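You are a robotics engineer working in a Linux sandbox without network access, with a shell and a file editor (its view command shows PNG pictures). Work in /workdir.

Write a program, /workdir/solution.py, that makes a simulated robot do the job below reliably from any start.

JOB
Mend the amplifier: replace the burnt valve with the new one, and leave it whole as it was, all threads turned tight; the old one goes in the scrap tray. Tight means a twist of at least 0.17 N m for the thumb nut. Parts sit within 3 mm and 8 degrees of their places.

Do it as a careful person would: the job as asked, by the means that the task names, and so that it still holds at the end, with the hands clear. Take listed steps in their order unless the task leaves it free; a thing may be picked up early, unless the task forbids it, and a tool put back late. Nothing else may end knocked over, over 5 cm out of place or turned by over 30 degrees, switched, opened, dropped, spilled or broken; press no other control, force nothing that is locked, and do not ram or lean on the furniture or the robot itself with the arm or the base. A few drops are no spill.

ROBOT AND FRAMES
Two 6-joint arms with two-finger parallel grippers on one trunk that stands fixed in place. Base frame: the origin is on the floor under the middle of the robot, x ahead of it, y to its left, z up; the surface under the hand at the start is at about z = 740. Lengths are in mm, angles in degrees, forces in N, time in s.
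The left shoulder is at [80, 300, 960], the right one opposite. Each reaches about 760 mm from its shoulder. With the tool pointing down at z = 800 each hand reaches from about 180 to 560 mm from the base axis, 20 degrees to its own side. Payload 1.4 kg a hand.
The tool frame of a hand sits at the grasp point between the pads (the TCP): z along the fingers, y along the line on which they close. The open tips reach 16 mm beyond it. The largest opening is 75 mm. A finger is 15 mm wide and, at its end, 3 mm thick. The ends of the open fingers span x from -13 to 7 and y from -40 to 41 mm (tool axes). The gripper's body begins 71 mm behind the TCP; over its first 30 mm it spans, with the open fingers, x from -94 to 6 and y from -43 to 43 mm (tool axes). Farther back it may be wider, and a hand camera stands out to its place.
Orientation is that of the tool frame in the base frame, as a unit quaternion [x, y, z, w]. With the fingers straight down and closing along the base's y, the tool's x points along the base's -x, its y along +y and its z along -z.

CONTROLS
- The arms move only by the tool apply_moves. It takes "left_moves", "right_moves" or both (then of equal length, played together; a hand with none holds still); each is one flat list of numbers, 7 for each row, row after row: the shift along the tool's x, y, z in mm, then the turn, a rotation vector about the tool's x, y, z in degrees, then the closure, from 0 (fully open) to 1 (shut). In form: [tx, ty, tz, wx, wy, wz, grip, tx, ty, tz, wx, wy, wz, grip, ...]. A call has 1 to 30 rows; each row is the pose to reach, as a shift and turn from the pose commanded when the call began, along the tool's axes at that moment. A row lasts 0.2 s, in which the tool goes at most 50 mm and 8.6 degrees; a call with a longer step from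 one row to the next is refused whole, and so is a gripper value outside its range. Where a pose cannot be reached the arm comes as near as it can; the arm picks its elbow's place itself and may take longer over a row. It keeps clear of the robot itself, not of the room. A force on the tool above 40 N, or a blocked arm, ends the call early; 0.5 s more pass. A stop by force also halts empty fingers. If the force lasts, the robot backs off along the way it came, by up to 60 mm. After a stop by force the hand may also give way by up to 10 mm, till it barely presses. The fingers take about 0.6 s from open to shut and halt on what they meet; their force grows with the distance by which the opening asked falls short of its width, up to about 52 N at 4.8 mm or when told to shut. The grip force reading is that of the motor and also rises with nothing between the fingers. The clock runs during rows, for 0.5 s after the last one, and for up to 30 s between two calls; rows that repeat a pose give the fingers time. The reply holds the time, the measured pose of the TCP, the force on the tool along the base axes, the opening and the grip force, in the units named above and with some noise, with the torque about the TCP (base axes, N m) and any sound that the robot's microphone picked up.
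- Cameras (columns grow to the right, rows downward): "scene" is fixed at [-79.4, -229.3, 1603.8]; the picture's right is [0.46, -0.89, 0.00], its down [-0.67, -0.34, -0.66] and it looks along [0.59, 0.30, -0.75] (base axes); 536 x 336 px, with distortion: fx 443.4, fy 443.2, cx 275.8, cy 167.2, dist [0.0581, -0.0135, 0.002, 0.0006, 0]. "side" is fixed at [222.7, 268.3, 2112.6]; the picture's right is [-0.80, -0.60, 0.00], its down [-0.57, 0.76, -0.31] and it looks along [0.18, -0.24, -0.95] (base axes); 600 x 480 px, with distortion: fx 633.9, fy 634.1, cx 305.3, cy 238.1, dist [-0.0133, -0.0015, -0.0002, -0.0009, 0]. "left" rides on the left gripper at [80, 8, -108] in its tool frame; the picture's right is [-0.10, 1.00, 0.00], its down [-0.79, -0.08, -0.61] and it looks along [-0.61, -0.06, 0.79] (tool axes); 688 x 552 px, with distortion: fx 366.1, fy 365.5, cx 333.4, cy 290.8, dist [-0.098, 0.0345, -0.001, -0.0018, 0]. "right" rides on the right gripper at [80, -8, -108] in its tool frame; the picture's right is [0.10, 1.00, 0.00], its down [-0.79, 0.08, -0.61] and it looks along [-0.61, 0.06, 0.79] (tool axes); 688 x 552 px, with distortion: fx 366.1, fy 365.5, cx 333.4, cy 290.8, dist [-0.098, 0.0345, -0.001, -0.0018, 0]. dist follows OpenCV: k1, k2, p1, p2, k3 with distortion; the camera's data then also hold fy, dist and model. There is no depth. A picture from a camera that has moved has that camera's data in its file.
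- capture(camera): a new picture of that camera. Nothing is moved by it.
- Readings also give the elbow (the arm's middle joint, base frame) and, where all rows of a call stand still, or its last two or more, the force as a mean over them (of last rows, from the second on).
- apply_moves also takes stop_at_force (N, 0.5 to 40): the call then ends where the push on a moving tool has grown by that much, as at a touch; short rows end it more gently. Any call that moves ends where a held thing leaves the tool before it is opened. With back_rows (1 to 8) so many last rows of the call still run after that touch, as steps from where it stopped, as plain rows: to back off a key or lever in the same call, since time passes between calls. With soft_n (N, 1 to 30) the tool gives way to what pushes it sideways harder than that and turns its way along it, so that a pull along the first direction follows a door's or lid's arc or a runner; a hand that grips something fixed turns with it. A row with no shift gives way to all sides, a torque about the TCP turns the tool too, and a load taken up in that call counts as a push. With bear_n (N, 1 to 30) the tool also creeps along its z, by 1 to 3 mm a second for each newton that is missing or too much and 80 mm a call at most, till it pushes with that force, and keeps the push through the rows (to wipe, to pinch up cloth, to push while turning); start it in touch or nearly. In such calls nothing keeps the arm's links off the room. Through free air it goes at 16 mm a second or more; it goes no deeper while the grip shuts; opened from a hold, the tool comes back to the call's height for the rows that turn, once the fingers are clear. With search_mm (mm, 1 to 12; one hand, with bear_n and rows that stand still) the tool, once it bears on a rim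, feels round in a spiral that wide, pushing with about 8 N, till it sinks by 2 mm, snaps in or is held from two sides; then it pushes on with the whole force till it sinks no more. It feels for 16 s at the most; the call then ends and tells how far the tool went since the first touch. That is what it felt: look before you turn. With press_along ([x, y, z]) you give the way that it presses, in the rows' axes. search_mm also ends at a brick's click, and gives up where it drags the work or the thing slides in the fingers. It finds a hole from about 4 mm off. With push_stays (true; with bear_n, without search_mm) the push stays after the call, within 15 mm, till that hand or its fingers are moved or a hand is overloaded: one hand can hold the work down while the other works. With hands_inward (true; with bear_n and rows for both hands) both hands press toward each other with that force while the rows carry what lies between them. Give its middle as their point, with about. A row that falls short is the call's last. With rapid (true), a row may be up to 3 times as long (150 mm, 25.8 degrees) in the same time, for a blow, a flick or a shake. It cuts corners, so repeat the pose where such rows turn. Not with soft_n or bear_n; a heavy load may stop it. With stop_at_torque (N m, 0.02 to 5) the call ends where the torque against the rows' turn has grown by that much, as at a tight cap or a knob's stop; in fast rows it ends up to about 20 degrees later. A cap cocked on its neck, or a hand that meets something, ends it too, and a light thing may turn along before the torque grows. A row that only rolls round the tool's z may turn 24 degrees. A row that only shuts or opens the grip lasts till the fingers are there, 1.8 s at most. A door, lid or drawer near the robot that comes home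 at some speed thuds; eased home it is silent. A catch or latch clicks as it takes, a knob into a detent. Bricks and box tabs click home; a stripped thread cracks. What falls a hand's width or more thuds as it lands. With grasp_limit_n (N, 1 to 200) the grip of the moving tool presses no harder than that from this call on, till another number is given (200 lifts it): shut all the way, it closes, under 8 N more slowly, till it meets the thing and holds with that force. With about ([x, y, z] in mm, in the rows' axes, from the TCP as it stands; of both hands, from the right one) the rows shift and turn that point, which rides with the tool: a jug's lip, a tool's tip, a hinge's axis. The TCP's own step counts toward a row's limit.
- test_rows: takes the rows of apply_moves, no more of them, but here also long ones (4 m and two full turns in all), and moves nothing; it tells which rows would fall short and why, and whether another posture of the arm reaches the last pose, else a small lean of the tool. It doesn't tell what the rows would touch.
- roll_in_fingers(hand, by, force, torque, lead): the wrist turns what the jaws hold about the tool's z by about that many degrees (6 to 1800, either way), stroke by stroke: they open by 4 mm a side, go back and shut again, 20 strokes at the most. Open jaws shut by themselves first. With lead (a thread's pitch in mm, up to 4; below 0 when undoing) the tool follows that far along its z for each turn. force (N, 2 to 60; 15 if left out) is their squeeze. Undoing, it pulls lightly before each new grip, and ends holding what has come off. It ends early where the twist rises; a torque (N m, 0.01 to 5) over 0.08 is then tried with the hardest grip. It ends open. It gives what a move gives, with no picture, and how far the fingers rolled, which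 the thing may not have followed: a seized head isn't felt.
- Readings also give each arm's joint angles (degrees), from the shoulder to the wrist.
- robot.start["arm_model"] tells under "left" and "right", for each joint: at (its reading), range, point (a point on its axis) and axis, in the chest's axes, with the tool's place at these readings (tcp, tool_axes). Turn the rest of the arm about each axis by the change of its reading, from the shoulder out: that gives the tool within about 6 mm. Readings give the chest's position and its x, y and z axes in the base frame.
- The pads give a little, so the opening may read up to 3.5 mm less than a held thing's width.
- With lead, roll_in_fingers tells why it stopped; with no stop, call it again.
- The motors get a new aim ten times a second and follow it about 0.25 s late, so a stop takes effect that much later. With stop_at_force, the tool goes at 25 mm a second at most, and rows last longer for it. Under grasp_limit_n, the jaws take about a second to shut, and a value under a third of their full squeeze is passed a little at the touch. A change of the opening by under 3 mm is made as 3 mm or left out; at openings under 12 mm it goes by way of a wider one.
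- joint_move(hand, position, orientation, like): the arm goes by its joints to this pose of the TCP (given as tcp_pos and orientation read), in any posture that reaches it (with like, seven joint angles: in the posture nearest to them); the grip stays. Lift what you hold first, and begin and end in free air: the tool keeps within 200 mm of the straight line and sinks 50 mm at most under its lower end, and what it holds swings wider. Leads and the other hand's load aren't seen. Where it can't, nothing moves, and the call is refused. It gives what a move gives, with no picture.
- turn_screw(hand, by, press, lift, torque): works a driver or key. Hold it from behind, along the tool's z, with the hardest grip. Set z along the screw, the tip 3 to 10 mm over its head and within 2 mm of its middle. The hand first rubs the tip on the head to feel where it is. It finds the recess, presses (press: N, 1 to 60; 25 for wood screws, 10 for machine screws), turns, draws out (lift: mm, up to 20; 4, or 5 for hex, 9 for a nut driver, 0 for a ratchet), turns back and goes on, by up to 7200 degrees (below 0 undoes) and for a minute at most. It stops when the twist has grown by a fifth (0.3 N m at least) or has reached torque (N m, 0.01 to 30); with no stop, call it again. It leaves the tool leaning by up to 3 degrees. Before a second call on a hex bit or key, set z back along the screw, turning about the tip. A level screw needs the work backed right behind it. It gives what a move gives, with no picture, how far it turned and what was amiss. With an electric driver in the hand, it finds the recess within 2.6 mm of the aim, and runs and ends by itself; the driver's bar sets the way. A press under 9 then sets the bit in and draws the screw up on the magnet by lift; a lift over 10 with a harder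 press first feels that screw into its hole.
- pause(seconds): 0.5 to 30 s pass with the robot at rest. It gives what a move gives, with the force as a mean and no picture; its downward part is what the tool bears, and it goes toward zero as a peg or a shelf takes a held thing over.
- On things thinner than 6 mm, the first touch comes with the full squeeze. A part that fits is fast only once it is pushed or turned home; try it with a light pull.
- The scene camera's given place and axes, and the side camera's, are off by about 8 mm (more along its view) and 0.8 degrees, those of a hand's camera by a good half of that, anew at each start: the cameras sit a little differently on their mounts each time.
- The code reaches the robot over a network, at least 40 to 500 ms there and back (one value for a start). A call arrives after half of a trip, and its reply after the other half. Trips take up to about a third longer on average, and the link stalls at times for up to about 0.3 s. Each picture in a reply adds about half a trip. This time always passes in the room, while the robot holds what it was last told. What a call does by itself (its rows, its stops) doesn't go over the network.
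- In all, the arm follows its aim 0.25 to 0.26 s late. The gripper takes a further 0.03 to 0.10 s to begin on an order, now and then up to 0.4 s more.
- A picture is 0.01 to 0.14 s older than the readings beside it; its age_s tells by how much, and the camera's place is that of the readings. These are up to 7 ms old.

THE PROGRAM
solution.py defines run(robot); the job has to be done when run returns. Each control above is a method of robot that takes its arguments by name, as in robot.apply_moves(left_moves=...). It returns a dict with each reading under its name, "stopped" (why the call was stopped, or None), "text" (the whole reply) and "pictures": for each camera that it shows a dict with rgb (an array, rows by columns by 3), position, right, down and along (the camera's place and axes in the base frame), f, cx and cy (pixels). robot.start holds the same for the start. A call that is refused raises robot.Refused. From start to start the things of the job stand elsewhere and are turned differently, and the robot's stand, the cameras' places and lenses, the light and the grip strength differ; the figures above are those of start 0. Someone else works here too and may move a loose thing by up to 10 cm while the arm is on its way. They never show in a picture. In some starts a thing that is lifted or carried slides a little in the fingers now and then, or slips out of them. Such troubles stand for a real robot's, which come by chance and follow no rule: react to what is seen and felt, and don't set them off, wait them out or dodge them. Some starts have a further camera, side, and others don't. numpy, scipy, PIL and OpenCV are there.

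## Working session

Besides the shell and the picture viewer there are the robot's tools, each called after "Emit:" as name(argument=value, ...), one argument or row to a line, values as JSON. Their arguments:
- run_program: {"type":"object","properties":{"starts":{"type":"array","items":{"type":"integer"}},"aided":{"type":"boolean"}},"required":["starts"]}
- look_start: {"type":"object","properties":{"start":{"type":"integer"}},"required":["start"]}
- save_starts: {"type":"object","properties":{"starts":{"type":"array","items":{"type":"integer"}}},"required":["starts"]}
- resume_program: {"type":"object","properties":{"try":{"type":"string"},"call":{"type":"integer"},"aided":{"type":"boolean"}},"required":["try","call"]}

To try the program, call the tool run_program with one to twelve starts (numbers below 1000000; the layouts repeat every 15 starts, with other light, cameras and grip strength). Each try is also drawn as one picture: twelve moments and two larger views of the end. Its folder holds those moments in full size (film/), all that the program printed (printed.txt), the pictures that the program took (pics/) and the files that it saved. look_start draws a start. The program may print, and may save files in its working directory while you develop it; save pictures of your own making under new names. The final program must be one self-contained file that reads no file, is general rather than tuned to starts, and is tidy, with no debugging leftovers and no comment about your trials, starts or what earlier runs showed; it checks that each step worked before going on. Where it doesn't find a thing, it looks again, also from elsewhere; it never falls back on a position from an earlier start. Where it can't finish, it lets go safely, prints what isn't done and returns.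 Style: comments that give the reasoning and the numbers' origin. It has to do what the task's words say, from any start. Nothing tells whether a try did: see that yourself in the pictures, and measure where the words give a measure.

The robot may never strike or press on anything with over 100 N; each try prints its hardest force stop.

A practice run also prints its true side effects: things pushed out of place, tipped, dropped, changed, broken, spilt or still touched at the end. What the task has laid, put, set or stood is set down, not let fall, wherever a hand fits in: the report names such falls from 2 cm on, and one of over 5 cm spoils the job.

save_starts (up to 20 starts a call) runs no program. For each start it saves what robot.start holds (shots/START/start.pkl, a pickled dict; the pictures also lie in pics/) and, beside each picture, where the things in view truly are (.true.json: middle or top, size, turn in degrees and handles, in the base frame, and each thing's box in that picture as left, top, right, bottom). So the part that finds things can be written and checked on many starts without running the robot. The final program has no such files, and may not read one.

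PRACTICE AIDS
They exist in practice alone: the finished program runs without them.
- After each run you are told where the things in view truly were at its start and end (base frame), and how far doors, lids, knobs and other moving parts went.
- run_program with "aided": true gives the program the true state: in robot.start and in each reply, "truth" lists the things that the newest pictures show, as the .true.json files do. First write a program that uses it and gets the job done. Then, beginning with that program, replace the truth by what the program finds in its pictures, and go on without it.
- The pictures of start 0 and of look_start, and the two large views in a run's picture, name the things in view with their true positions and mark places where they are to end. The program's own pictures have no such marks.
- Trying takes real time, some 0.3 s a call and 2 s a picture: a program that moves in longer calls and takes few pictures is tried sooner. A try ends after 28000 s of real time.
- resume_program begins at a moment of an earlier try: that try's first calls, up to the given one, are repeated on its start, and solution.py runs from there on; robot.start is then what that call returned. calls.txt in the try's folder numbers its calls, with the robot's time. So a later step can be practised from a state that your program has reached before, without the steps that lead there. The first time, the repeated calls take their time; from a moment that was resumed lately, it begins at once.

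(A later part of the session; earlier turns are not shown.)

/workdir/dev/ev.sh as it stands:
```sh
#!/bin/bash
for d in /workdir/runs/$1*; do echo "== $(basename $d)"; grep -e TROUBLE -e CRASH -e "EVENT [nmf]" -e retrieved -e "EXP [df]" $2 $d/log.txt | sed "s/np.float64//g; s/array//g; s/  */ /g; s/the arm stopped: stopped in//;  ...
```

Emit:
run_program(
  starts=[108,109,111,112,113,114],
  aided=true,
)

```text
start 108: the program ran to its end; ended at 1681 s after 640 calls; force stops 0; side effects: none; picture: runs/055_start108/film.png
truly, at the start (base frame, mm): valve cage middle [471.0, 130.0, 860.0], turned -90.0 degrees; preamp valve middle [471.0, 190.0, 821.0], turned -90.0 degrees; new valve middle [363.0, 336.0, 755.0], turned -65.0 degrees; rectifier valve middle [471.0, 70.0, 826.0], turned -90.0 degrees; thumb nut middle [471.0, 231.0, 897.0], turned -90.0 degrees; thumb nut middle [471.0, 29.0, 897.0], turned -90.0 degrees; burnt valve middle [471.0, 130.0, 831.0], turned -90.0 degrees; amp scrap top [587.0, 348.0, 744.0], turned -104.0 degrees; cream bobbin middle [477.0, -246.0, 746.0], turned -90.0 degrees; black bobbin middle [477.0, -364.0, 746.0], turned -90.0 degrees; amplifier volume knob middle [426.0, 120.0, 775.0], turned to -135.0 degrees (shut -135.0, open 135.0); amplifier chassis middle [503.0, 130.0, 822.0], turned -90.0 degrees; scrap tray middle [587.0, 348.0, 753.0], turned -104.0 degrees; brass base plate middle [490.0, -108.0, 760.0], turned -90.0 degrees; amplifier tone knob middle [426.0, 72.0, 775.0], turned to -135.0 degrees (shut -135.0, open 135.0); red bar magnet middle [559.0, -108.0, 752.0], turned -90.0 degrees
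truly, at the end (base frame, mm): valve cage middle [470.0, 130.0, 860.0], turned -90.0 degrees; preamp valve middle [471.0, 190.0, 821.0], turned -90.0 degrees; new valve middle [471.0, 130.0, 831.0], turned -90.0 degrees; rectifier valve middle [471.0, 70.0, 826.0], turned -90.0 degrees; thumb nut middle [471.0, 231.0, 897.0], turned -105.0 degrees; thumb nut middle [471.0, 29.0, 897.0], turned -141.0 degrees; burnt valve middle [601.0, 341.0, 759.0], turned -95.0 degrees; amp scrap top [587.0, 348.0, 744.0], turned -104.0 degrees; cream bobbin middle [477.0, -246.0, 746.0], turned -90.0 degrees; black bobbin middle [477.0, -364.0, 746.0], turned -90.0 degrees; amplifier volume knob middle [426.0, 120.0, 775.0], turned to -135.0 degrees (shut -135.0, open 135.0); brass base plate middle [490.0, -108.0, 760.0], turned -90.0 degrees; amplifier chassis middle [503.0, 130.0, 822.0], turned -90.0 degrees; amplifier tone knob middle [426.0, 72.0, 775.0], turned to -135.0 degrees (shut -135.0, open 135.0); red bar magnet middle [559.0, -108.0, 752.0], turned -90.0 degrees; scrap tray middle [587.0, 348.0, 753.0], turned -104.0 degrees
truly, parts that move: amplifier volume knob turns from -135 (shut) to 135 (open) degrees: -135 at the start, -135 to -135 on the way, -135 at the end; amplifier tone knob turns from -135 (shut) to 135 (open) degrees: -135 at the start, -135 to -135 on the way, -135 at the end
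a nut is tight at 0.39 N m
screwing on a nut: the nut is not where it should be
a nut is tight at 0.45 N m
The amplifier is mended.

start 109: the program ran to its end; ended at 1515 s after 654 calls; force stops 0; side effects: none; picture: runs/055_start109/film.png
truly, at the start (base frame, mm): valve cage middle [471.0, 230.0, 860.0], turned -90.0 degrees; preamp valve middle [471.0, 290.0, 821.0], turned -90.0 degrees; new valve middle [394.0, 358.0, 755.0], turned 175.0 degrees; rectifier valve middle [471.0, 170.0, 826.0], turned -90.0 degrees; thumb nut middle [471.0, 331.0, 897.0], turned -90.0 degrees; thumb nut middle [471.0, 129.0, 897.0], turned -90.0 degrees; burnt valve middle [471.0, 230.0, 831.0], turned -90.0 degrees; amp scrap top [545.0, 430.0, 744.0], turned -93.0 degrees; black bobbin middle [477.0, -264.0, 746.0], turned -90.0 degrees; cream bobbin middle [477.0, -146.0, 746.0], turned -90.0 degrees; brass base plate middle [490.0, -8.0, 760.0], turned -90.0 degrees; red bar magnet middle [559.0, -8.0, 752.0], turned -90.0 degrees; blue bar magnet middle [601.0, -8.0, 752.0], turned -90.0 degrees; bass pickup cover middle [670.0, -12.0, 750.0], turned -90.0 degrees; scrap tray middle [545.0, 430.0, 753.0], turned -93.0 degrees; amplifier volume knob middle [426.0, 220.0, 775.0], turned to -135.0 degrees (shut -135.0, open 135.0)
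truly, at the end (base frame, mm): valve cage middle [470.0, 230.0, 860.0], turned -90.0 degrees; preamp valve middle [471.0, 290.0, 821.0], turned -90.0 degrees; new valve middle [471.0, 230.0, 831.0], turned -89.0 degrees; rectifier valve middle [471.0, 170.0, 826.0], turned -90.0 degrees; thumb nut middle [471.0, 331.0, 897.0], turned -180.0 degrees; thumb nut middle [471.0, 129.0, 897.0], turned -126.0 degrees; burnt valve middle [548.0, 415.0, 759.0], turned 69.0 degrees; amp scrap top [545.0, 430.0, 744.0], turned -93.0 degrees; amplifier volume knob middle [426.0, 220.0, 775.0], turned to -135.0 degrees (shut -135.0, open 135.0); black bobbin middle [477.0, -264.0, 746.0], turned -90.0 degrees; amplifier tone knob middle [426.0, 172.0, 775.0], turned to -135.0 degrees (shut -135.0, open 135.0); amplifier chassis middle [503.0, 230.0, 822.0], turned -90.0 degrees; cream bobbin middle [477.0, -146.0, 746.0], turned -90.0 degrees; scrap tray middle [545.0, 430.0, 753.0], turned -93.0 degrees; brass base plate middle [490.0, -8.0, 760.0], turned -90.0 degrees; red bar magnet middle [559.0, -8.0, 752.0], turned -90.0 degrees
truly, parts that move: amplifier volume knob turns from -135 (shut) to 135 (open) degrees: -135 at the start, -135 to -135 on the way, -135 at the end; amplifier tone knob turns from -135 (shut) to 135 (open) degrees: -135 at the start, -135 to -135 on the way, -135 at the end
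standing the new valve: the new valve doesn't go in
a nut is tight at 0.31 N m
a nut is tight at 0.33 N m
The amplifier is mended.

start 111: the program ran to its end; ended at 1626 s after 638 calls; force stops 0; side effects: none; picture: runs/055_start111/film.png
truly, at the start (base frame, mm): valve cage middle [425.0, -170.0, 860.0], turned -135.0 degrees; preamp valve middle [467.0, -128.0, 821.0], turned -135.0 degrees; new valve middle [345.0, -95.0, 755.0], turned 157.0 degrees; rectifier valve middle [383.0, -213.0, 826.0], turned -135.0 degrees; thumb nut middle [496.0, -99.0, 897.0], turned -135.0 degrees; thumb nut middle [354.0, -242.0, 897.0], turned -135.0 degrees; burnt valve middle [425.0, -170.0, 831.0], turned -135.0 degrees; amp scrap top [641.0, -47.0, 744.0], turned -164.0 degrees; amplifier chassis middle [448.0, -193.0, 822.0], turned -135.0 degrees; amplifier tone knob middle [352.0, -180.0, 775.0], turned to -135.0 degrees (shut -135.0, open 135.0); red bar magnet middle [319.0, -401.0, 752.0], turned -135.0 degrees; amplifier volume knob middle [386.0, -146.0, 775.0], turned to -135.0 degrees (shut -135.0, open 135.0); brass base plate middle [270.0, -352.0, 760.0], turned -135.0 degrees; blue bar magnet middle [349.0, -431.0, 752.0], turned -135.0 degrees; bass pickup cover middle [395.0, -482.0, 750.0], turned -135.0 degrees; cream bobbin middle [163.0, -441.0, 746.0], turned -135.0 degrees
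truly, at the end (base frame, mm): valve cage middle [424.0, -170.0, 860.0], turned -135.0 degrees; preamp valve middle [467.0, -128.0, 821.0], turned -135.0 degrees; new valve middle [425.0, -170.0, 831.0], turned -132.0 degrees; rectifier valve middle [383.0, -213.0, 826.0], turned -135.0 degrees; thumb nut middle [496.0, -99.0, 897.0], turned -69.0 degrees; thumb nut middle [354.0, -242.0, 897.0], turned -98.0 degrees; burnt valve middle [645.0, -41.0, 759.0], turned 168.0 degrees; amp scrap top [641.0, -47.0, 744.0], turned -164.0 degrees; brass base plate middle [270.0, -352.0, 760.0], turned -135.0 degrees; amplifier tone knob middle [352.0, -180.0, 775.0], turned to -135.0 degrees (shut -135.0, open 135.0); red bar magnet middle [319.0, -401.0, 752.0], turned -135.0 degrees; blue bar magnet middle [349.0, -431.0, 752.0], turned -135.0 degrees; amplifier chassis middle [448.0, -193.0, 822.0], turned -135.0 degrees; amplifier volume knob middle [386.0, -146.0, 775.0], turned to -135.0 degrees (shut -135.0, open 135.0); bass pickup cover middle [395.0, -482.0, 750.0], turned -135.0 degrees; cream bobbin middle [163.0, -441.0, 746.0], turned -135.0 degrees
truly, parts that move: amplifier tone knob turns from -135 (shut) to 135 (open) degrees: -135 at the start, -135 to -135 on the way, -135 at the end; amplifier volume knob turns from -135 (shut) to 135 (open) degrees: -135 at the start, -135 to -135 on the way, -135 at the end
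a nut is tight at 0.44 N m
screwing on a nut: the arm stopped: stopped in row 7 (right hand): the held thing left the tool; the commanded pose is now the measured one
a nut is tight at 0.32 N m
The amplifier is mended.

start 112: the program ran to its end; ended at 1786 s after 616 calls; force stops 0; side effects: none; picture: runs/055_start112/film.png
truly, at the start (base frame, mm): valve cage middle [425.0, -170.0, 860.0], turned -135.0 degrees; preamp valve middle [467.0, -128.0, 821.0], turned -135.0 degrees; new valve middle [408.0, -69.0, 755.0], turned -117.0 degrees; rectifier valve middle [383.0, -213.0, 826.0], turned -135.0 degrees; thumb nut middle [496.0, -99.0, 897.0], turned -135.0 degrees; thumb nut middle [354.0, -242.0, 897.0], turned -135.0 degrees; burnt valve middle [425.0, -170.0, 831.0], turned -135.0 degrees; amp scrap top [608.0, 20.0, 744.0], turned 18.0 degrees; amplifier chassis middle [448.0, -193.0, 822.0], turned -135.0 degrees; amplifier tone knob middle [352.0, -180.0, 775.0], turned to -135.0 degrees (shut -135.0, open 135.0); red bar magnet middle [319.0, -401.0, 752.0], turned -135.0 degrees; brass base plate middle [270.0, -352.0, 760.0], turned -135.0 degrees; amplifier volume knob middle [386.0, -146.0, 775.0], turned to -135.0 degrees (shut -135.0, open 135.0); blue bar magnet middle [349.0, -431.0, 752.0], turned -135.0 degrees; bass pickup cover middle [395.0, -482.0, 750.0], turned -135.0 degrees; cream bobbin middle [163.0, -441.0, 746.0], turned -135.0 degrees
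truly, at the end (base frame, mm): valve cage middle [424.0, -170.0, 860.0], turned -135.0 degrees; preamp valve middle [467.0, -128.0, 821.0], turned -135.0 degrees; new valve middle [425.0, -170.0, 831.0], turned -133.0 degrees; rectifier valve middle [383.0, -213.0, 826.0], turned -135.0 degrees; thumb nut middle [496.0, -99.0, 897.0], turned -154.0 degrees; thumb nut middle [354.0, -242.0, 897.0], turned -99.0 degrees; burnt valve middle [624.0, 38.0, 759.0], turned -163.0 degrees; amp scrap top [608.0, 20.0, 744.0], turned 18.0 degrees; brass base plate middle [270.0, -352.0, 760.0], turned -135.0 degrees; amplifier tone knob middle [352.0, -180.0, 775.0], turned to -135.0 degrees (shut -135.0, open 135.0); red bar magnet middle [319.0, -401.0, 752.0], turned -135.0 degrees; amplifier chassis middle [448.0, -193.0, 822.0], turned -135.0 degrees; blue bar magnet middle [349.0, -431.0, 752.0], turned -135.0 degrees; amplifier volume knob middle [386.0, -146.0, 775.0], turned to -135.0 degrees (shut -135.0, open 135.0); bass pickup cover middle [395.0, -482.0, 750.0], turned -135.0 degrees; cream bobbin middle [163.0, -441.0, 746.0], turned -135.0 degrees
truly, parts that move: amplifier tone knob turns from -135 (shut) to 135 (open) degrees: -135 at the start, -135 to -135 on the way, -135 at the end; amplifier volume knob turns from -135 (shut) to 135 (open) degrees: -135 at the start, -135 to -135 on the way, -135 at the end
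a nut is tight at 0.28 N m
a nut is tight at 0.37 N m
The amplifier is mended.

start 113: the program ran to its end; ended at 1633 s after 666 calls; force stops 0; side effects: none; picture: runs/055_start113/film.png
truly, at the start (base frame, mm): valve cage middle [425.0, -170.0, 860.0], turned -135.0 degrees; preamp valve middle [467.0, -128.0, 821.0], turned -135.0 degrees; new valve middle [504.0, 4.0, 755.0], turned -35.0 degrees; rectifier valve middle [383.0, -213.0, 826.0], turned -135.0 degrees; thumb nut middle [496.0, -99.0, 897.0], turned -135.0 degrees; thumb nut middle [354.0, -242.0, 897.0], turned -135.0 degrees; burnt valve middle [425.0, -170.0, 831.0], turned -135.0 degrees; amp scrap top [654.0, -72.0, 744.0], turned -120.0 degrees; amplifier chassis middle [448.0, -193.0, 822.0], turned -135.0 degrees; amplifier tone knob middle [352.0, -180.0, 775.0], turned to -135.0 degrees (shut -135.0, open 135.0); red bar magnet middle [319.0, -401.0, 752.0], turned -135.0 degrees; brass base plate middle [270.0, -352.0, 760.0], turned -135.0 degrees; blue bar magnet middle [349.0, -431.0, 752.0], turned -135.0 degrees; amplifier volume knob middle [386.0, -146.0, 775.0], turned to -135.0 degrees (shut -135.0, open 135.0); bass pickup cover middle [395.0, -482.0, 750.0], turned -135.0 degrees; cream bobbin middle [163.0, -441.0, 746.0], turned -135.0 degrees
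truly, at the end (base frame, mm): valve cage middle [424.0, -171.0, 860.0], turned -135.0 degrees; preamp valve middle [467.0, -128.0, 821.0], turned -135.0 degrees; new valve middle [425.0, -170.0, 831.0], turned -135.0 degrees; rectifier valve middle [383.0, -213.0, 826.0], turned -135.0 degrees; thumb nut middle [496.0, -99.0, 897.0], turned 170.0 degrees; thumb nut middle [354.0, -242.0, 897.0], turned -102.0 degrees; burnt valve middle [653.0, -88.0, 759.0], turned 45.0 degrees; amp scrap top [655.0, -72.0, 744.0], turned -120.0 degrees; amplifier tone knob middle [352.0, -180.0, 775.0], turned to -135.0 degrees (shut -135.0, open 135.0); brass base plate middle [270.0, -352.0, 760.0], turned -135.0 degrees; red bar magnet middle [319.0, -401.0, 752.0], turned -135.0 degrees; amplifier chassis middle [448.0, -193.0, 822.0], turned -135.0 degrees; amplifier volume knob middle [386.0, -146.0, 775.0], turned to -135.0 degrees (shut -135.0, open 135.0); blue bar magnet middle [349.0, -431.0, 752.0], turned -135.0 degrees; bass pickup cover middle [395.0, -482.0, 750.0], turned -135.0 degrees; cream bobbin middle [163.0, -441.0, 746.0], turned -135.0 degrees
truly, parts that move: amplifier tone knob turns from -135 (shut) to 135 (open) degrees: -135 at the start, -135 to -135 on the way, -135 at the end; amplifier volume knob turns from -135 (shut) to 135 (open) degrees: -135 at the start, -135 to -135 on the way, -135 at the end
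a nut is tight at 0.33 N m
a nut is tight at 0.46 N m
The amplifier is mended.

start 114: the program ran to its end; ended at 1520 s after 592 calls; force stops 0; side effects: none; picture: runs/055_start114/film.png
truly, at the start (base frame, mm): valve cage middle [425.0, -241.0, 860.0], turned -135.0 degrees; preamp valve middle [467.0, -199.0, 821.0], turned -135.0 degrees; new valve middle [457.0, -106.0, 755.0], turned -107.0 degrees; rectifier valve middle [383.0, -284.0, 826.0], turned -135.0 degrees; thumb nut middle [496.0, -170.0, 897.0], turned -135.0 degrees; thumb nut middle [354.0, -313.0, 897.0], turned -135.0 degrees; burnt valve middle [425.0, -241.0, 831.0], turned -135.0 degrees; amp scrap top [643.0, -157.0, 744.0], turned -124.0 degrees; cream bobbin middle [163.0, -511.0, 746.0], turned -135.0 degrees; black bobbin middle [80.0, -595.0, 746.0], turned -135.0 degrees; blue bar magnet middle [349.0, -501.0, 752.0], turned -135.0 degrees; red bar magnet middle [319.0, -472.0, 752.0], turned -135.0 degrees; bass pickup cover middle [395.0, -553.0, 750.0], turned -135.0 degrees; brass base plate middle [270.0, -423.0, 760.0], turned -135.0 degrees; leaflet middle [434.0, -802.0, 873.0], turned -135.0 degrees; amplifier tone knob middle [352.0, -250.0, 775.0], turned to -135.0 degrees (shut -135.0, open 135.0)
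truly, at the end (base frame, mm): valve cage middle [424.0, -242.0, 860.0], turned -135.0 degrees; preamp valve middle [467.0, -199.0, 821.0], turned -135.0 degrees; new valve middle [425.0, -241.0, 831.0], turned -136.0 degrees; rectifier valve middle [383.0, -284.0, 826.0], turned -135.0 degrees; thumb nut middle [496.0, -170.0, 897.0], turned -173.0 degrees; thumb nut middle [354.0, -313.0, 897.0], turned 106.0 degrees; burnt valve middle [652.0, -157.0, 759.0], turned 33.0 degrees; amp scrap top [643.0, -157.0, 744.0], turned -124.0 degrees; amplifier tone knob middle [352.0, -250.0, 775.0], turned to -135.0 degrees (shut -135.0, open 135.0); amplifier volume knob middle [386.0, -216.0, 775.0], turned to -135.0 degrees (shut -135.0, open 135.0); amplifier chassis middle [448.0, -264.0, 822.0], turned -135.0 degrees; brass base plate middle [270.0, -423.0, 760.0], turned -135.0 degrees; red bar magnet middle [319.0, -472.0, 752.0], turned -135.0 degrees; blue bar magnet middle [349.0, -501.0, 752.0], turned -135.0 degrees; cream bobbin middle [163.0, -511.0, 746.0], turned -135.0 degrees; bass pickup cover middle [395.0, -553.0, 750.0], turned -135.0 degrees
truly, parts that move: amplifier tone knob turns from -135 (shut) to 135 (open) degrees: -135 at the start, -135 to -135 on the way, -135 at the end; amplifier volume knob turns from -135 (shut) to 135 (open) degrees: -135 at the start, -135 to -135 on the way, -135 at the end
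a nut is tight at 0.34 N m
a nut is tight at 0.44 N m
The amplifier is mended.
```

```bash
cd /workdir; sh dev/ev.sh 055 | cut -c1-190; for s in 108 109 111 112 113 114; do echo -n "$s pecks: "; awk '/STEP/{if(n)printf "s%s:%d ",st,n; st=$4;n=0} /peck/{n++} END{print ""}' runs/055_start$s/log.txt; done; awk '/STEP 8/,/STEP 9/' runs/055_start108/log.txt | grep -v settle | cut -c1-200
```

```text
== 055_start108
[173 480s] retrieved nut [208.84 -49.25 750.5 ] off [ 0.2 -0.2 0. ] z 747 tilt 0/0.0 yaw -107/0
[256 736s] retrieved nut [ -17.74 -129.9 750.5 ] off [ 1.9 -0.8 0. ] z 747 tilt 0/0.0 yaw -74/0
[366 967s] retrieved nut [ 135.2 -110.4 750.5] off [ 1.4 -0.8 0. ] z 747 tilt 0/0.0 yaw -97/0
[522 1367s] EVENT nut at [391. -90.2 747. ] tilt 0
[525 1370s] TROUBLE the nut is not where it should be [replace_nut, start_nut, pick, confirm]
[538 1397s] retrieved nut [213.5 -68.47 749.56] off [0.3 0.9 0. ] z 747 tilt 0/0.0 yaw -97/0
== 055_start109
[147 264s] TROUBLE the new valve doesnt go in [stand_valve, put_in_block, insert]
[278 594s] retrieved nut [ 118.44 -112.93 750.5 ] off [1.9 0.4 0. ] z 747 tilt 0/0.0 yaw -137/0
[352 824s] retrieved nut [-223.18 -112.29 750.5 ] off [ 1.3 -1.2 0. ] z 747 tilt 0/0.0 yaw -120/0
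== 055_start111
[153 408s] retrieved nut [ -42.16 -110.87 750.5 ] off [ 0.6 -0.2 0. ] z 747 tilt 0/0.0 yaw -20/0
[259 731s] retrieved nut [-149.03 -113.25 750.5 ] off [ 0.7 -0.5 0. ] z 747 tilt 0/0.0 yaw -55/0
[494 1274s] TROUBLE  row 7 (right hand): the held thing left the tool [replace_nut, start_nut, rise, line, follow, run_joints, send]
[508 1302s] retrieved nut [-148.28 -112.45 749.78] off [ 0.5 -0.7 0. ] z 747 tilt 0/0.0 yaw -39/0
== 055_start112
[169 489s] retrieved nut [ -55.59 -110.77 750.5 ] off [0. 0.4 0. ] z 747 tilt 0/0.0 yaw -23/0
[273 835s] retrieved nut [-147.18 -110.5 750.5 ] off [ 0.1 -0.2 0. ] z 747 tilt 0/0.0 yaw -114/0
== 055_start113
[217 510s] retrieved nut [ -72.9 -111.63 750.5 ] off [ 0.4 -0.5 0. ] z 747 tilt 0/0.0 yaw -25/0
[312 796s] retrieved nut [-212.02 -111.05 750.5 ] off [-1.4 -1.4 0. ] z 747 tilt 0/0.0 yaw -141/0
== 055_start114
[136 368s] retrieved nut [ -41.06 -111.7 750.5 ] off [ 0.9 -0. 0. ] z 747 tilt 0/0.0 yaw -164/0
[223 640s] retrieved nut [-223.22 -111.27 750.5 ] off [ 0.8 -0.5 0. ] z 747 tilt 0/0.0 yaw -126/0
108 pecks: s3:1 s8:1 s11:1 s12:1 s13:1 
109 pecks: s3:16 s8:2 s11:1 s12:1 s13:1 
111 pecks: s3:1 s8:1 s11:1 s12:1 s13:1 
112 pecks: s3:1 s8:4 s11:1 s12:2 s13:1 
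113 pecks: s3:7 s8:2 s11:1 s12:1 s13:2 
114 pecks: s3:1 s8:2 s11:2 s12:1 s13:3 
[312 862s] STEP 8 fitting the new valve call 312 real 461.54
[314 868s]   match new valve (0.3, 69, array([-0.77,  3.41, -0.05, -0.02, -0.07,  0.  ]), 2.8)
[314 868s]   line 189 0.93 116 True
[314 868s]   line noted off [ 0.9 -3.2 -0.8] z 792 tilt 0/0.1 yaw 154/152
[314 868s]   hold new valve 0.92 (array([ 2.71, -3.73, 62.83]), array([-0.2 ,  0.28, -0.94]))
[317 872s]   match new valve (0.35, 79, array([ 0.47, -2.33,  0.22, -0.03,  0.06,  0.  ]), 2.1)
[320 877s]   grip new valve 27.5
[322 880s]   match new valve (0.43, 70, array([-0.33,  2.72,  1.42, -1.46, -0.31,  0.01]), 0.7)
[322 880s]   truth off [ 0.6 -0.6 -1.6] z 816 tilt 0/0.3 yaw 155/152
[326 891s]   match new valve (0.43, 69, array([-2.78, -2.05,  1.7 ,  1.37, -1.66,  0.01]), 0.9)
[326 891s]   truth off [ 1.3  0.6 -0.4] z 855 tilt 0/0.2 yaw -88/-90
[326 891s]   line 1 1.5 116 True
[326 891s]   line noted off [ 1.3  0.6 -0.4] z 855 tilt 0/0.2 yaw -88/-90
[326 891s]   match chassis (0.34, 286, array([-0.81,  0.12, -0.19,  0.13, -0.03,  0.1 ]), 1.3)
[332 902s]   peck [0. 0.] [-0.23 -0.36 15.16] [-0.14 -1.01  8.96] [-0.52 -1.1   1.93] off [ 0.7 -0.9 -0.7] z 832 tilt 0/0.2 yaw -90/-90
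[334 905s]   push 8 [-1.37 -1.53  0.54 -0.24  0.46  0.07] [0.3, -0.9, 13.4] 27.5 off [ 1.5 -0.5  0.7] z 832 tilt 0/0.4 yaw -90/-90
[335 907s]   push 15 [-2.23 -1.69 -1.3  -0.28  0.66  0.04] [1.0, -1.2, 20.9] 27.5 off [ 2.3 -0.4  2.5] z 832 tilt 0/0.6 yaw -90/-90
[336 909s]   TEXT apply_moves ['heard: snap']
[336 909s]   push 20 [-4.85 -1.26 -4.08 -0.25  1.17  0.02] [-3.1, 0.5, 24.3] 27.5 off [ 4.6 -0.8  4.3] z 831 tilt 0/1.1 yaw -90/-90
[337 911s] EVENT slide new valve [4.  2.5 3.3] z 831.0 tilt 0 0
[339 915s] STEP 9 gathering a nut call 339 real 488.72
```

```bash
cd /workdir; awk '/STEP 3/,/STEP 4/' runs/055_start109/log.txt | grep -v settle | cut -c1-200
```

```text
[30 68s] STEP 3 standing the new valve call 30 real 64.93
[32 72s]   spot new valve (array([-127.91,  -76.16]), -13, np.float64(0.32))
[32 72s]   hold new valve -0.0 (array([-7.7 , -2.5 , 43.57]), array([ 0.86,  0.28, -0.42]))
[35 77s]   upending [0.91 0.91 0.9 ] [0.13 0.14 0.15]
[35 77s]   hold new valve 0.71 (array([-10.78,  -2.29,  28.12]), array([0.92, 0.2 , 0.34]))
[39 90s]   match new valve (0.21, 52, array([-1.04,  1.14, -0.09, -0.01,  0.  , -0.06]), 2.2)
[43 96s]   grip new valve 30.7
[45 98s]   match new valve (0.32, 50, array([ 0.1 , -0.99, -0.93, -0.64,  0.12, -0.73]), 2.1)
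[45 98s]   truth off [ 0.5 -0.9 -0. ] z 785 tilt 92/91.3 yaw 175/79
[48 102s]   match new valve (0.37, 54, array([-0.63, -2.06,  1.91, -2.15,  0.58, -0.72]), 2.5)
[48 102s]   truth off [ 0.7 -1.1 -0.7] z 785 tilt 92/91.4 yaw -38/160
[51 108s]   lower [ 2.78  1.78  0.24  0.47 -0.67  0.02] [-1.1, -0.4, 5.8] off [ 1.2 -0.8 -0.2] z 755 tilt 92/92.0 yaw -42/157
[56 114s]   spot new valve (array([-140.8 , -134.79]), -14, np.float64(0.38))
[56 114s]   hold new valve 0.87 (array([-8.1 ,  0.  , 55.57]), array([ 0.91,  0.  , -0.42]))
[59 122s]   match new valve (0.3, 80, array([-0.97, -0.63, -0.4 , -0.03,  0.01, -1.13]), 1.9)
[64 130s]   grip new valve 26.9
[66 132s]   match new valve (0.41, 83, array([ 0.78,  1.04, -0.49,  0.63, -0.2 , -1.21]), 3.3)
[66 132s]   truth off [2.5 1.2 0.4] z 788 tilt 93/91.4 yaw -24/61
[67 137s] EVENT slide new valve [-1.7 -4.1  7. ] z 900.0 tilt 93 39
[70 142s]   match new valve (0.14, 25, array([ 1.86, -0.72, -4.66, -0.79, -2.14,  0.02]), 7.8)
[70 142s]   truth off [ 6.4 -2.7 -2.8] z 810 tilt 16/0.4 yaw 129/-21
[70 142s]   match stand (0.6, 85, array([-0.5 ,  0.27,  0.63, -0.06,  0.05,  0.14]), 1.0)
[75 150s]   peck [0. 0.] [ 0.23  0.43 14.81] [ 3.07  2.19 11.65] [ 4.09  2.47 10.75] off [ 4.4 -1.8  1.6] z 805 tilt 15/1.1 yaw 129/-22
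[83 162s]   peck [-1.13 -0.71] [-0.75 -0.5  14.69] [ 2.15  1.3  11.62] [ 4.1   1.42 10.66] off [ 4.4 -2.7  1.7] z 805 tilt 15/1.1 yaw 129/-22
[88 170s]   peck [-1.84 -1.14] [-1.7  -0.81 15.18] [ 0.96  0.76 11.5 ] [ 3.51  1.21 10.57] off [ 4.1 -2.4  1.8] z 805 tilt 15/1.3 yaw 129/-22
[94 180s]   peck [-2.92 -1.07] [-2.78 -1.61 14.13] [ 0.3   0.27 11.53] [ 3.14  0.42 10.6 ] off [ 4.3 -1.9  1.8] z 805 tilt 15/1.1 yaw 129/-21
[99 188s]   peck [-3.79 -1.04] [-3.49 -0.93 14.74] [-0.79  0.74 11.46] [ 2.    1.25 10.75] off [ 4.5 -2.4  1.6] z 805 tilt 15/1.3 yaw 129/-21
[103 195s]   peck [-1.35 -2.59] [-1.3  -2.48 14.76] [ 1.5  -0.76 11.63] [ 2.71 -0.49 10.69] off [ 4.5 -1.9  1.7] z 805 tilt 15/0.7 yaw 129/-22
[108 203s]   peck [-4.68 -1.14] [-4.52 -1.22 15.34] [-2.73 -0.13 11.02] [-1.96 -0.92 10.49] off [ 4.1 -0.5  1.9] z 805 tilt 15/0.7 yaw 129/-22
[114 212s]   peck [-2.33 -2.43] [-2.69 -2.71 15.75] [-0.89 -1.6  11.57] [ 1.67 -1.29 10.6 ] off [ 4.1 -2.2  1.8] z 805 tilt 16/1.4 yaw 129/-22
[119 220s]   peck [-4.11 -0.05] [-4.2   0.07 14.74] [-2.53  1.1  11.03] [-1.92  0.36 10.03] off [ 4.2 -0.7  1.3] z 804 tilt 15/0.9 yaw 129/-22
[124 228s]   peck [-1.94 -1.94] [-1.97 -1.77 14.2 ] [ 0.61 -0.55 11.56] [ 3.19 -0.43 10.46] off [ 4.7 -1.6  1.9] z 805 tilt 16/1.8 yaw 129/-22
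[129 236s]   peck [-3.19  0.55] [-2.63  0.56 14.73] [ 1.42  2.7  11.47] [ 4.88  3.02 10.53] off [ 3.9 -2.   1.9] z 805 tilt 16/1.7 yaw 129/-22
[134 244s]   peck [-4.18  0.42] [-4.5   0.59 13.42] [-2.67  1.73 11.12] [-2.3   1.62 10.05] off [ 4.3 -0.9  1.3] z 804 tilt 15/0.6 yaw 130/-21
[140 253s]   peck [-2.99  0.35] [-3.41  0.25 15.5 ] [-1.63  1.21 11.25] [-0.33 -0.09 10.43] off [ 3.8 -0.4  1.9] z 805 tilt 15/1.0 yaw 130/-22
[146 263s]   peck [ 0.79 -3.47] [ 0.98 -3.84 15.12] [ 3.97 -2.05 11.61] [ 6.26 -1.99 10.5 ] off [ 4.5 -2.4  1.9] z 805 tilt 16/1.4 yaw 130/-21
[147 264s] TROUBLE the new valve doesn't go in ['stand_valve', 'put_in_block', 'insert']
[152 277s]   match new valve (0.34, 66, array([ 0.  , -0.62,  3.9 , 12.2 , -3.24,  0.18]), 4.9)
[152 277s]   truth off [ 1.9  1.2 -4.2] z 782 tilt 78/91.6 yaw -172/-113
[158 287s]   lower [ 2.42 -2.28  8.7  -1.6  -0.06  0.65] [-2.3, -0.5, 9.3] off [ 1.9  1.2 -2.1] z 761 tilt 79/92.9 yaw -174/-95
[159 289s]   lower [ 2.97 -2.57  7.86 -2.71  0.24  1.28] [-2.8, -1.0, 9.4] off [ 1.7  0.5 -1.7] z 760 tilt 81/94.1 yaw -176/-97
[164 296s]   spot new valve (array([-121.45, -134.19]), 166, np.float64(0.43))
[164 296s]   hold new valve 0.9 (array([-8.1 ,  0.  , 55.57]), array([ 0.91,  0.  , -0.42]))
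[167 299s]   match new valve (0.31, 83, array([-1.96, -0.21, -0.11, -0.01,  0.  ,  1.13]), 3.0)
[172 307s]   grip new valve 26.6
[174 309s]   match new valve (0.37, 72, array([ 0.06,  0.41,  4.01,  2.19, -0.51,  0.13]), 1.1)
[174 309s]   truth off [ 1.7 -0.5  0.8] z 786 tilt 93/91.8 yaw 158/-115
[178 319s]   match new valve (0.42, 72, array([ 1.34, -0.18, -0.5 ,  0.47,  0.84,  0.05]), 1.2)
[178 319s]   truth off [-0.2  0.4 -1.3] z 811 tilt 1/0.1 yaw 136/-22
[178 319s]   match stand (0.56, 82, array([-0.13, -0.44,  0.76, -0.08,  0.06,  0.11]), 2.3)
[185 330s]   peck [0. 0.] [ 0.81  0.57 14.72] [ 2.53  1.64 11.01] [ 3.18  1.58 10.46] off [ 0.7  0.6 -0.2] z 803 tilt 1/0.8 yaw 136/-21
[190 338s]   peck [-0.69 -0.42] [-0.8  -0.75 14.99] [ 0.69  0.03 10.94] [ 0.62 -0.19  4.47] off [ 0.8 -0.  -0.2] z 797 tilt 1/0.5 yaw 136/-21
[191 340s]   lower [ 1.43 -0.   -0.19 -0.47 -0.33  0.4 ] [-1.3, -0.2, 5.6] off [ 0.1 -0.1 -0.6] z 792 tilt 1/0.6 yaw 136/-21
[195 344s]   match new valve (0.23, 52, array([ 0.09,  0.24,  0.09,  0.04, -0.03,  0.  ]), 0.5)
[195 344s] STEP 4 taking off a nut call 195 real 205.3
```

```bash
cd /workdir; ls; wc -l src/*.py; python3 build.py; python3 dev/lint.py
```

```text
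build.py
data
dev
off
pics
runs
shots
solution.py
src
src_ctx11
src_ctx12
start0
v
   185 src/10_geometry.py
   314 src/20_vision.py
   365 src/30_arm.py
   141 src/40_parts.py
   732 src/50_job.py
   255 src/52_fallen.py
   269 src/55_valves.py
   364 src/60_nuts.py
   110 src/80_steps.py
     6 src/90_run.py
  2741 total
undefined KEEP in __init__
unused globals set()
attr? __dict__ 944
attr? append 1666
unused attrs set()
long lines []
```

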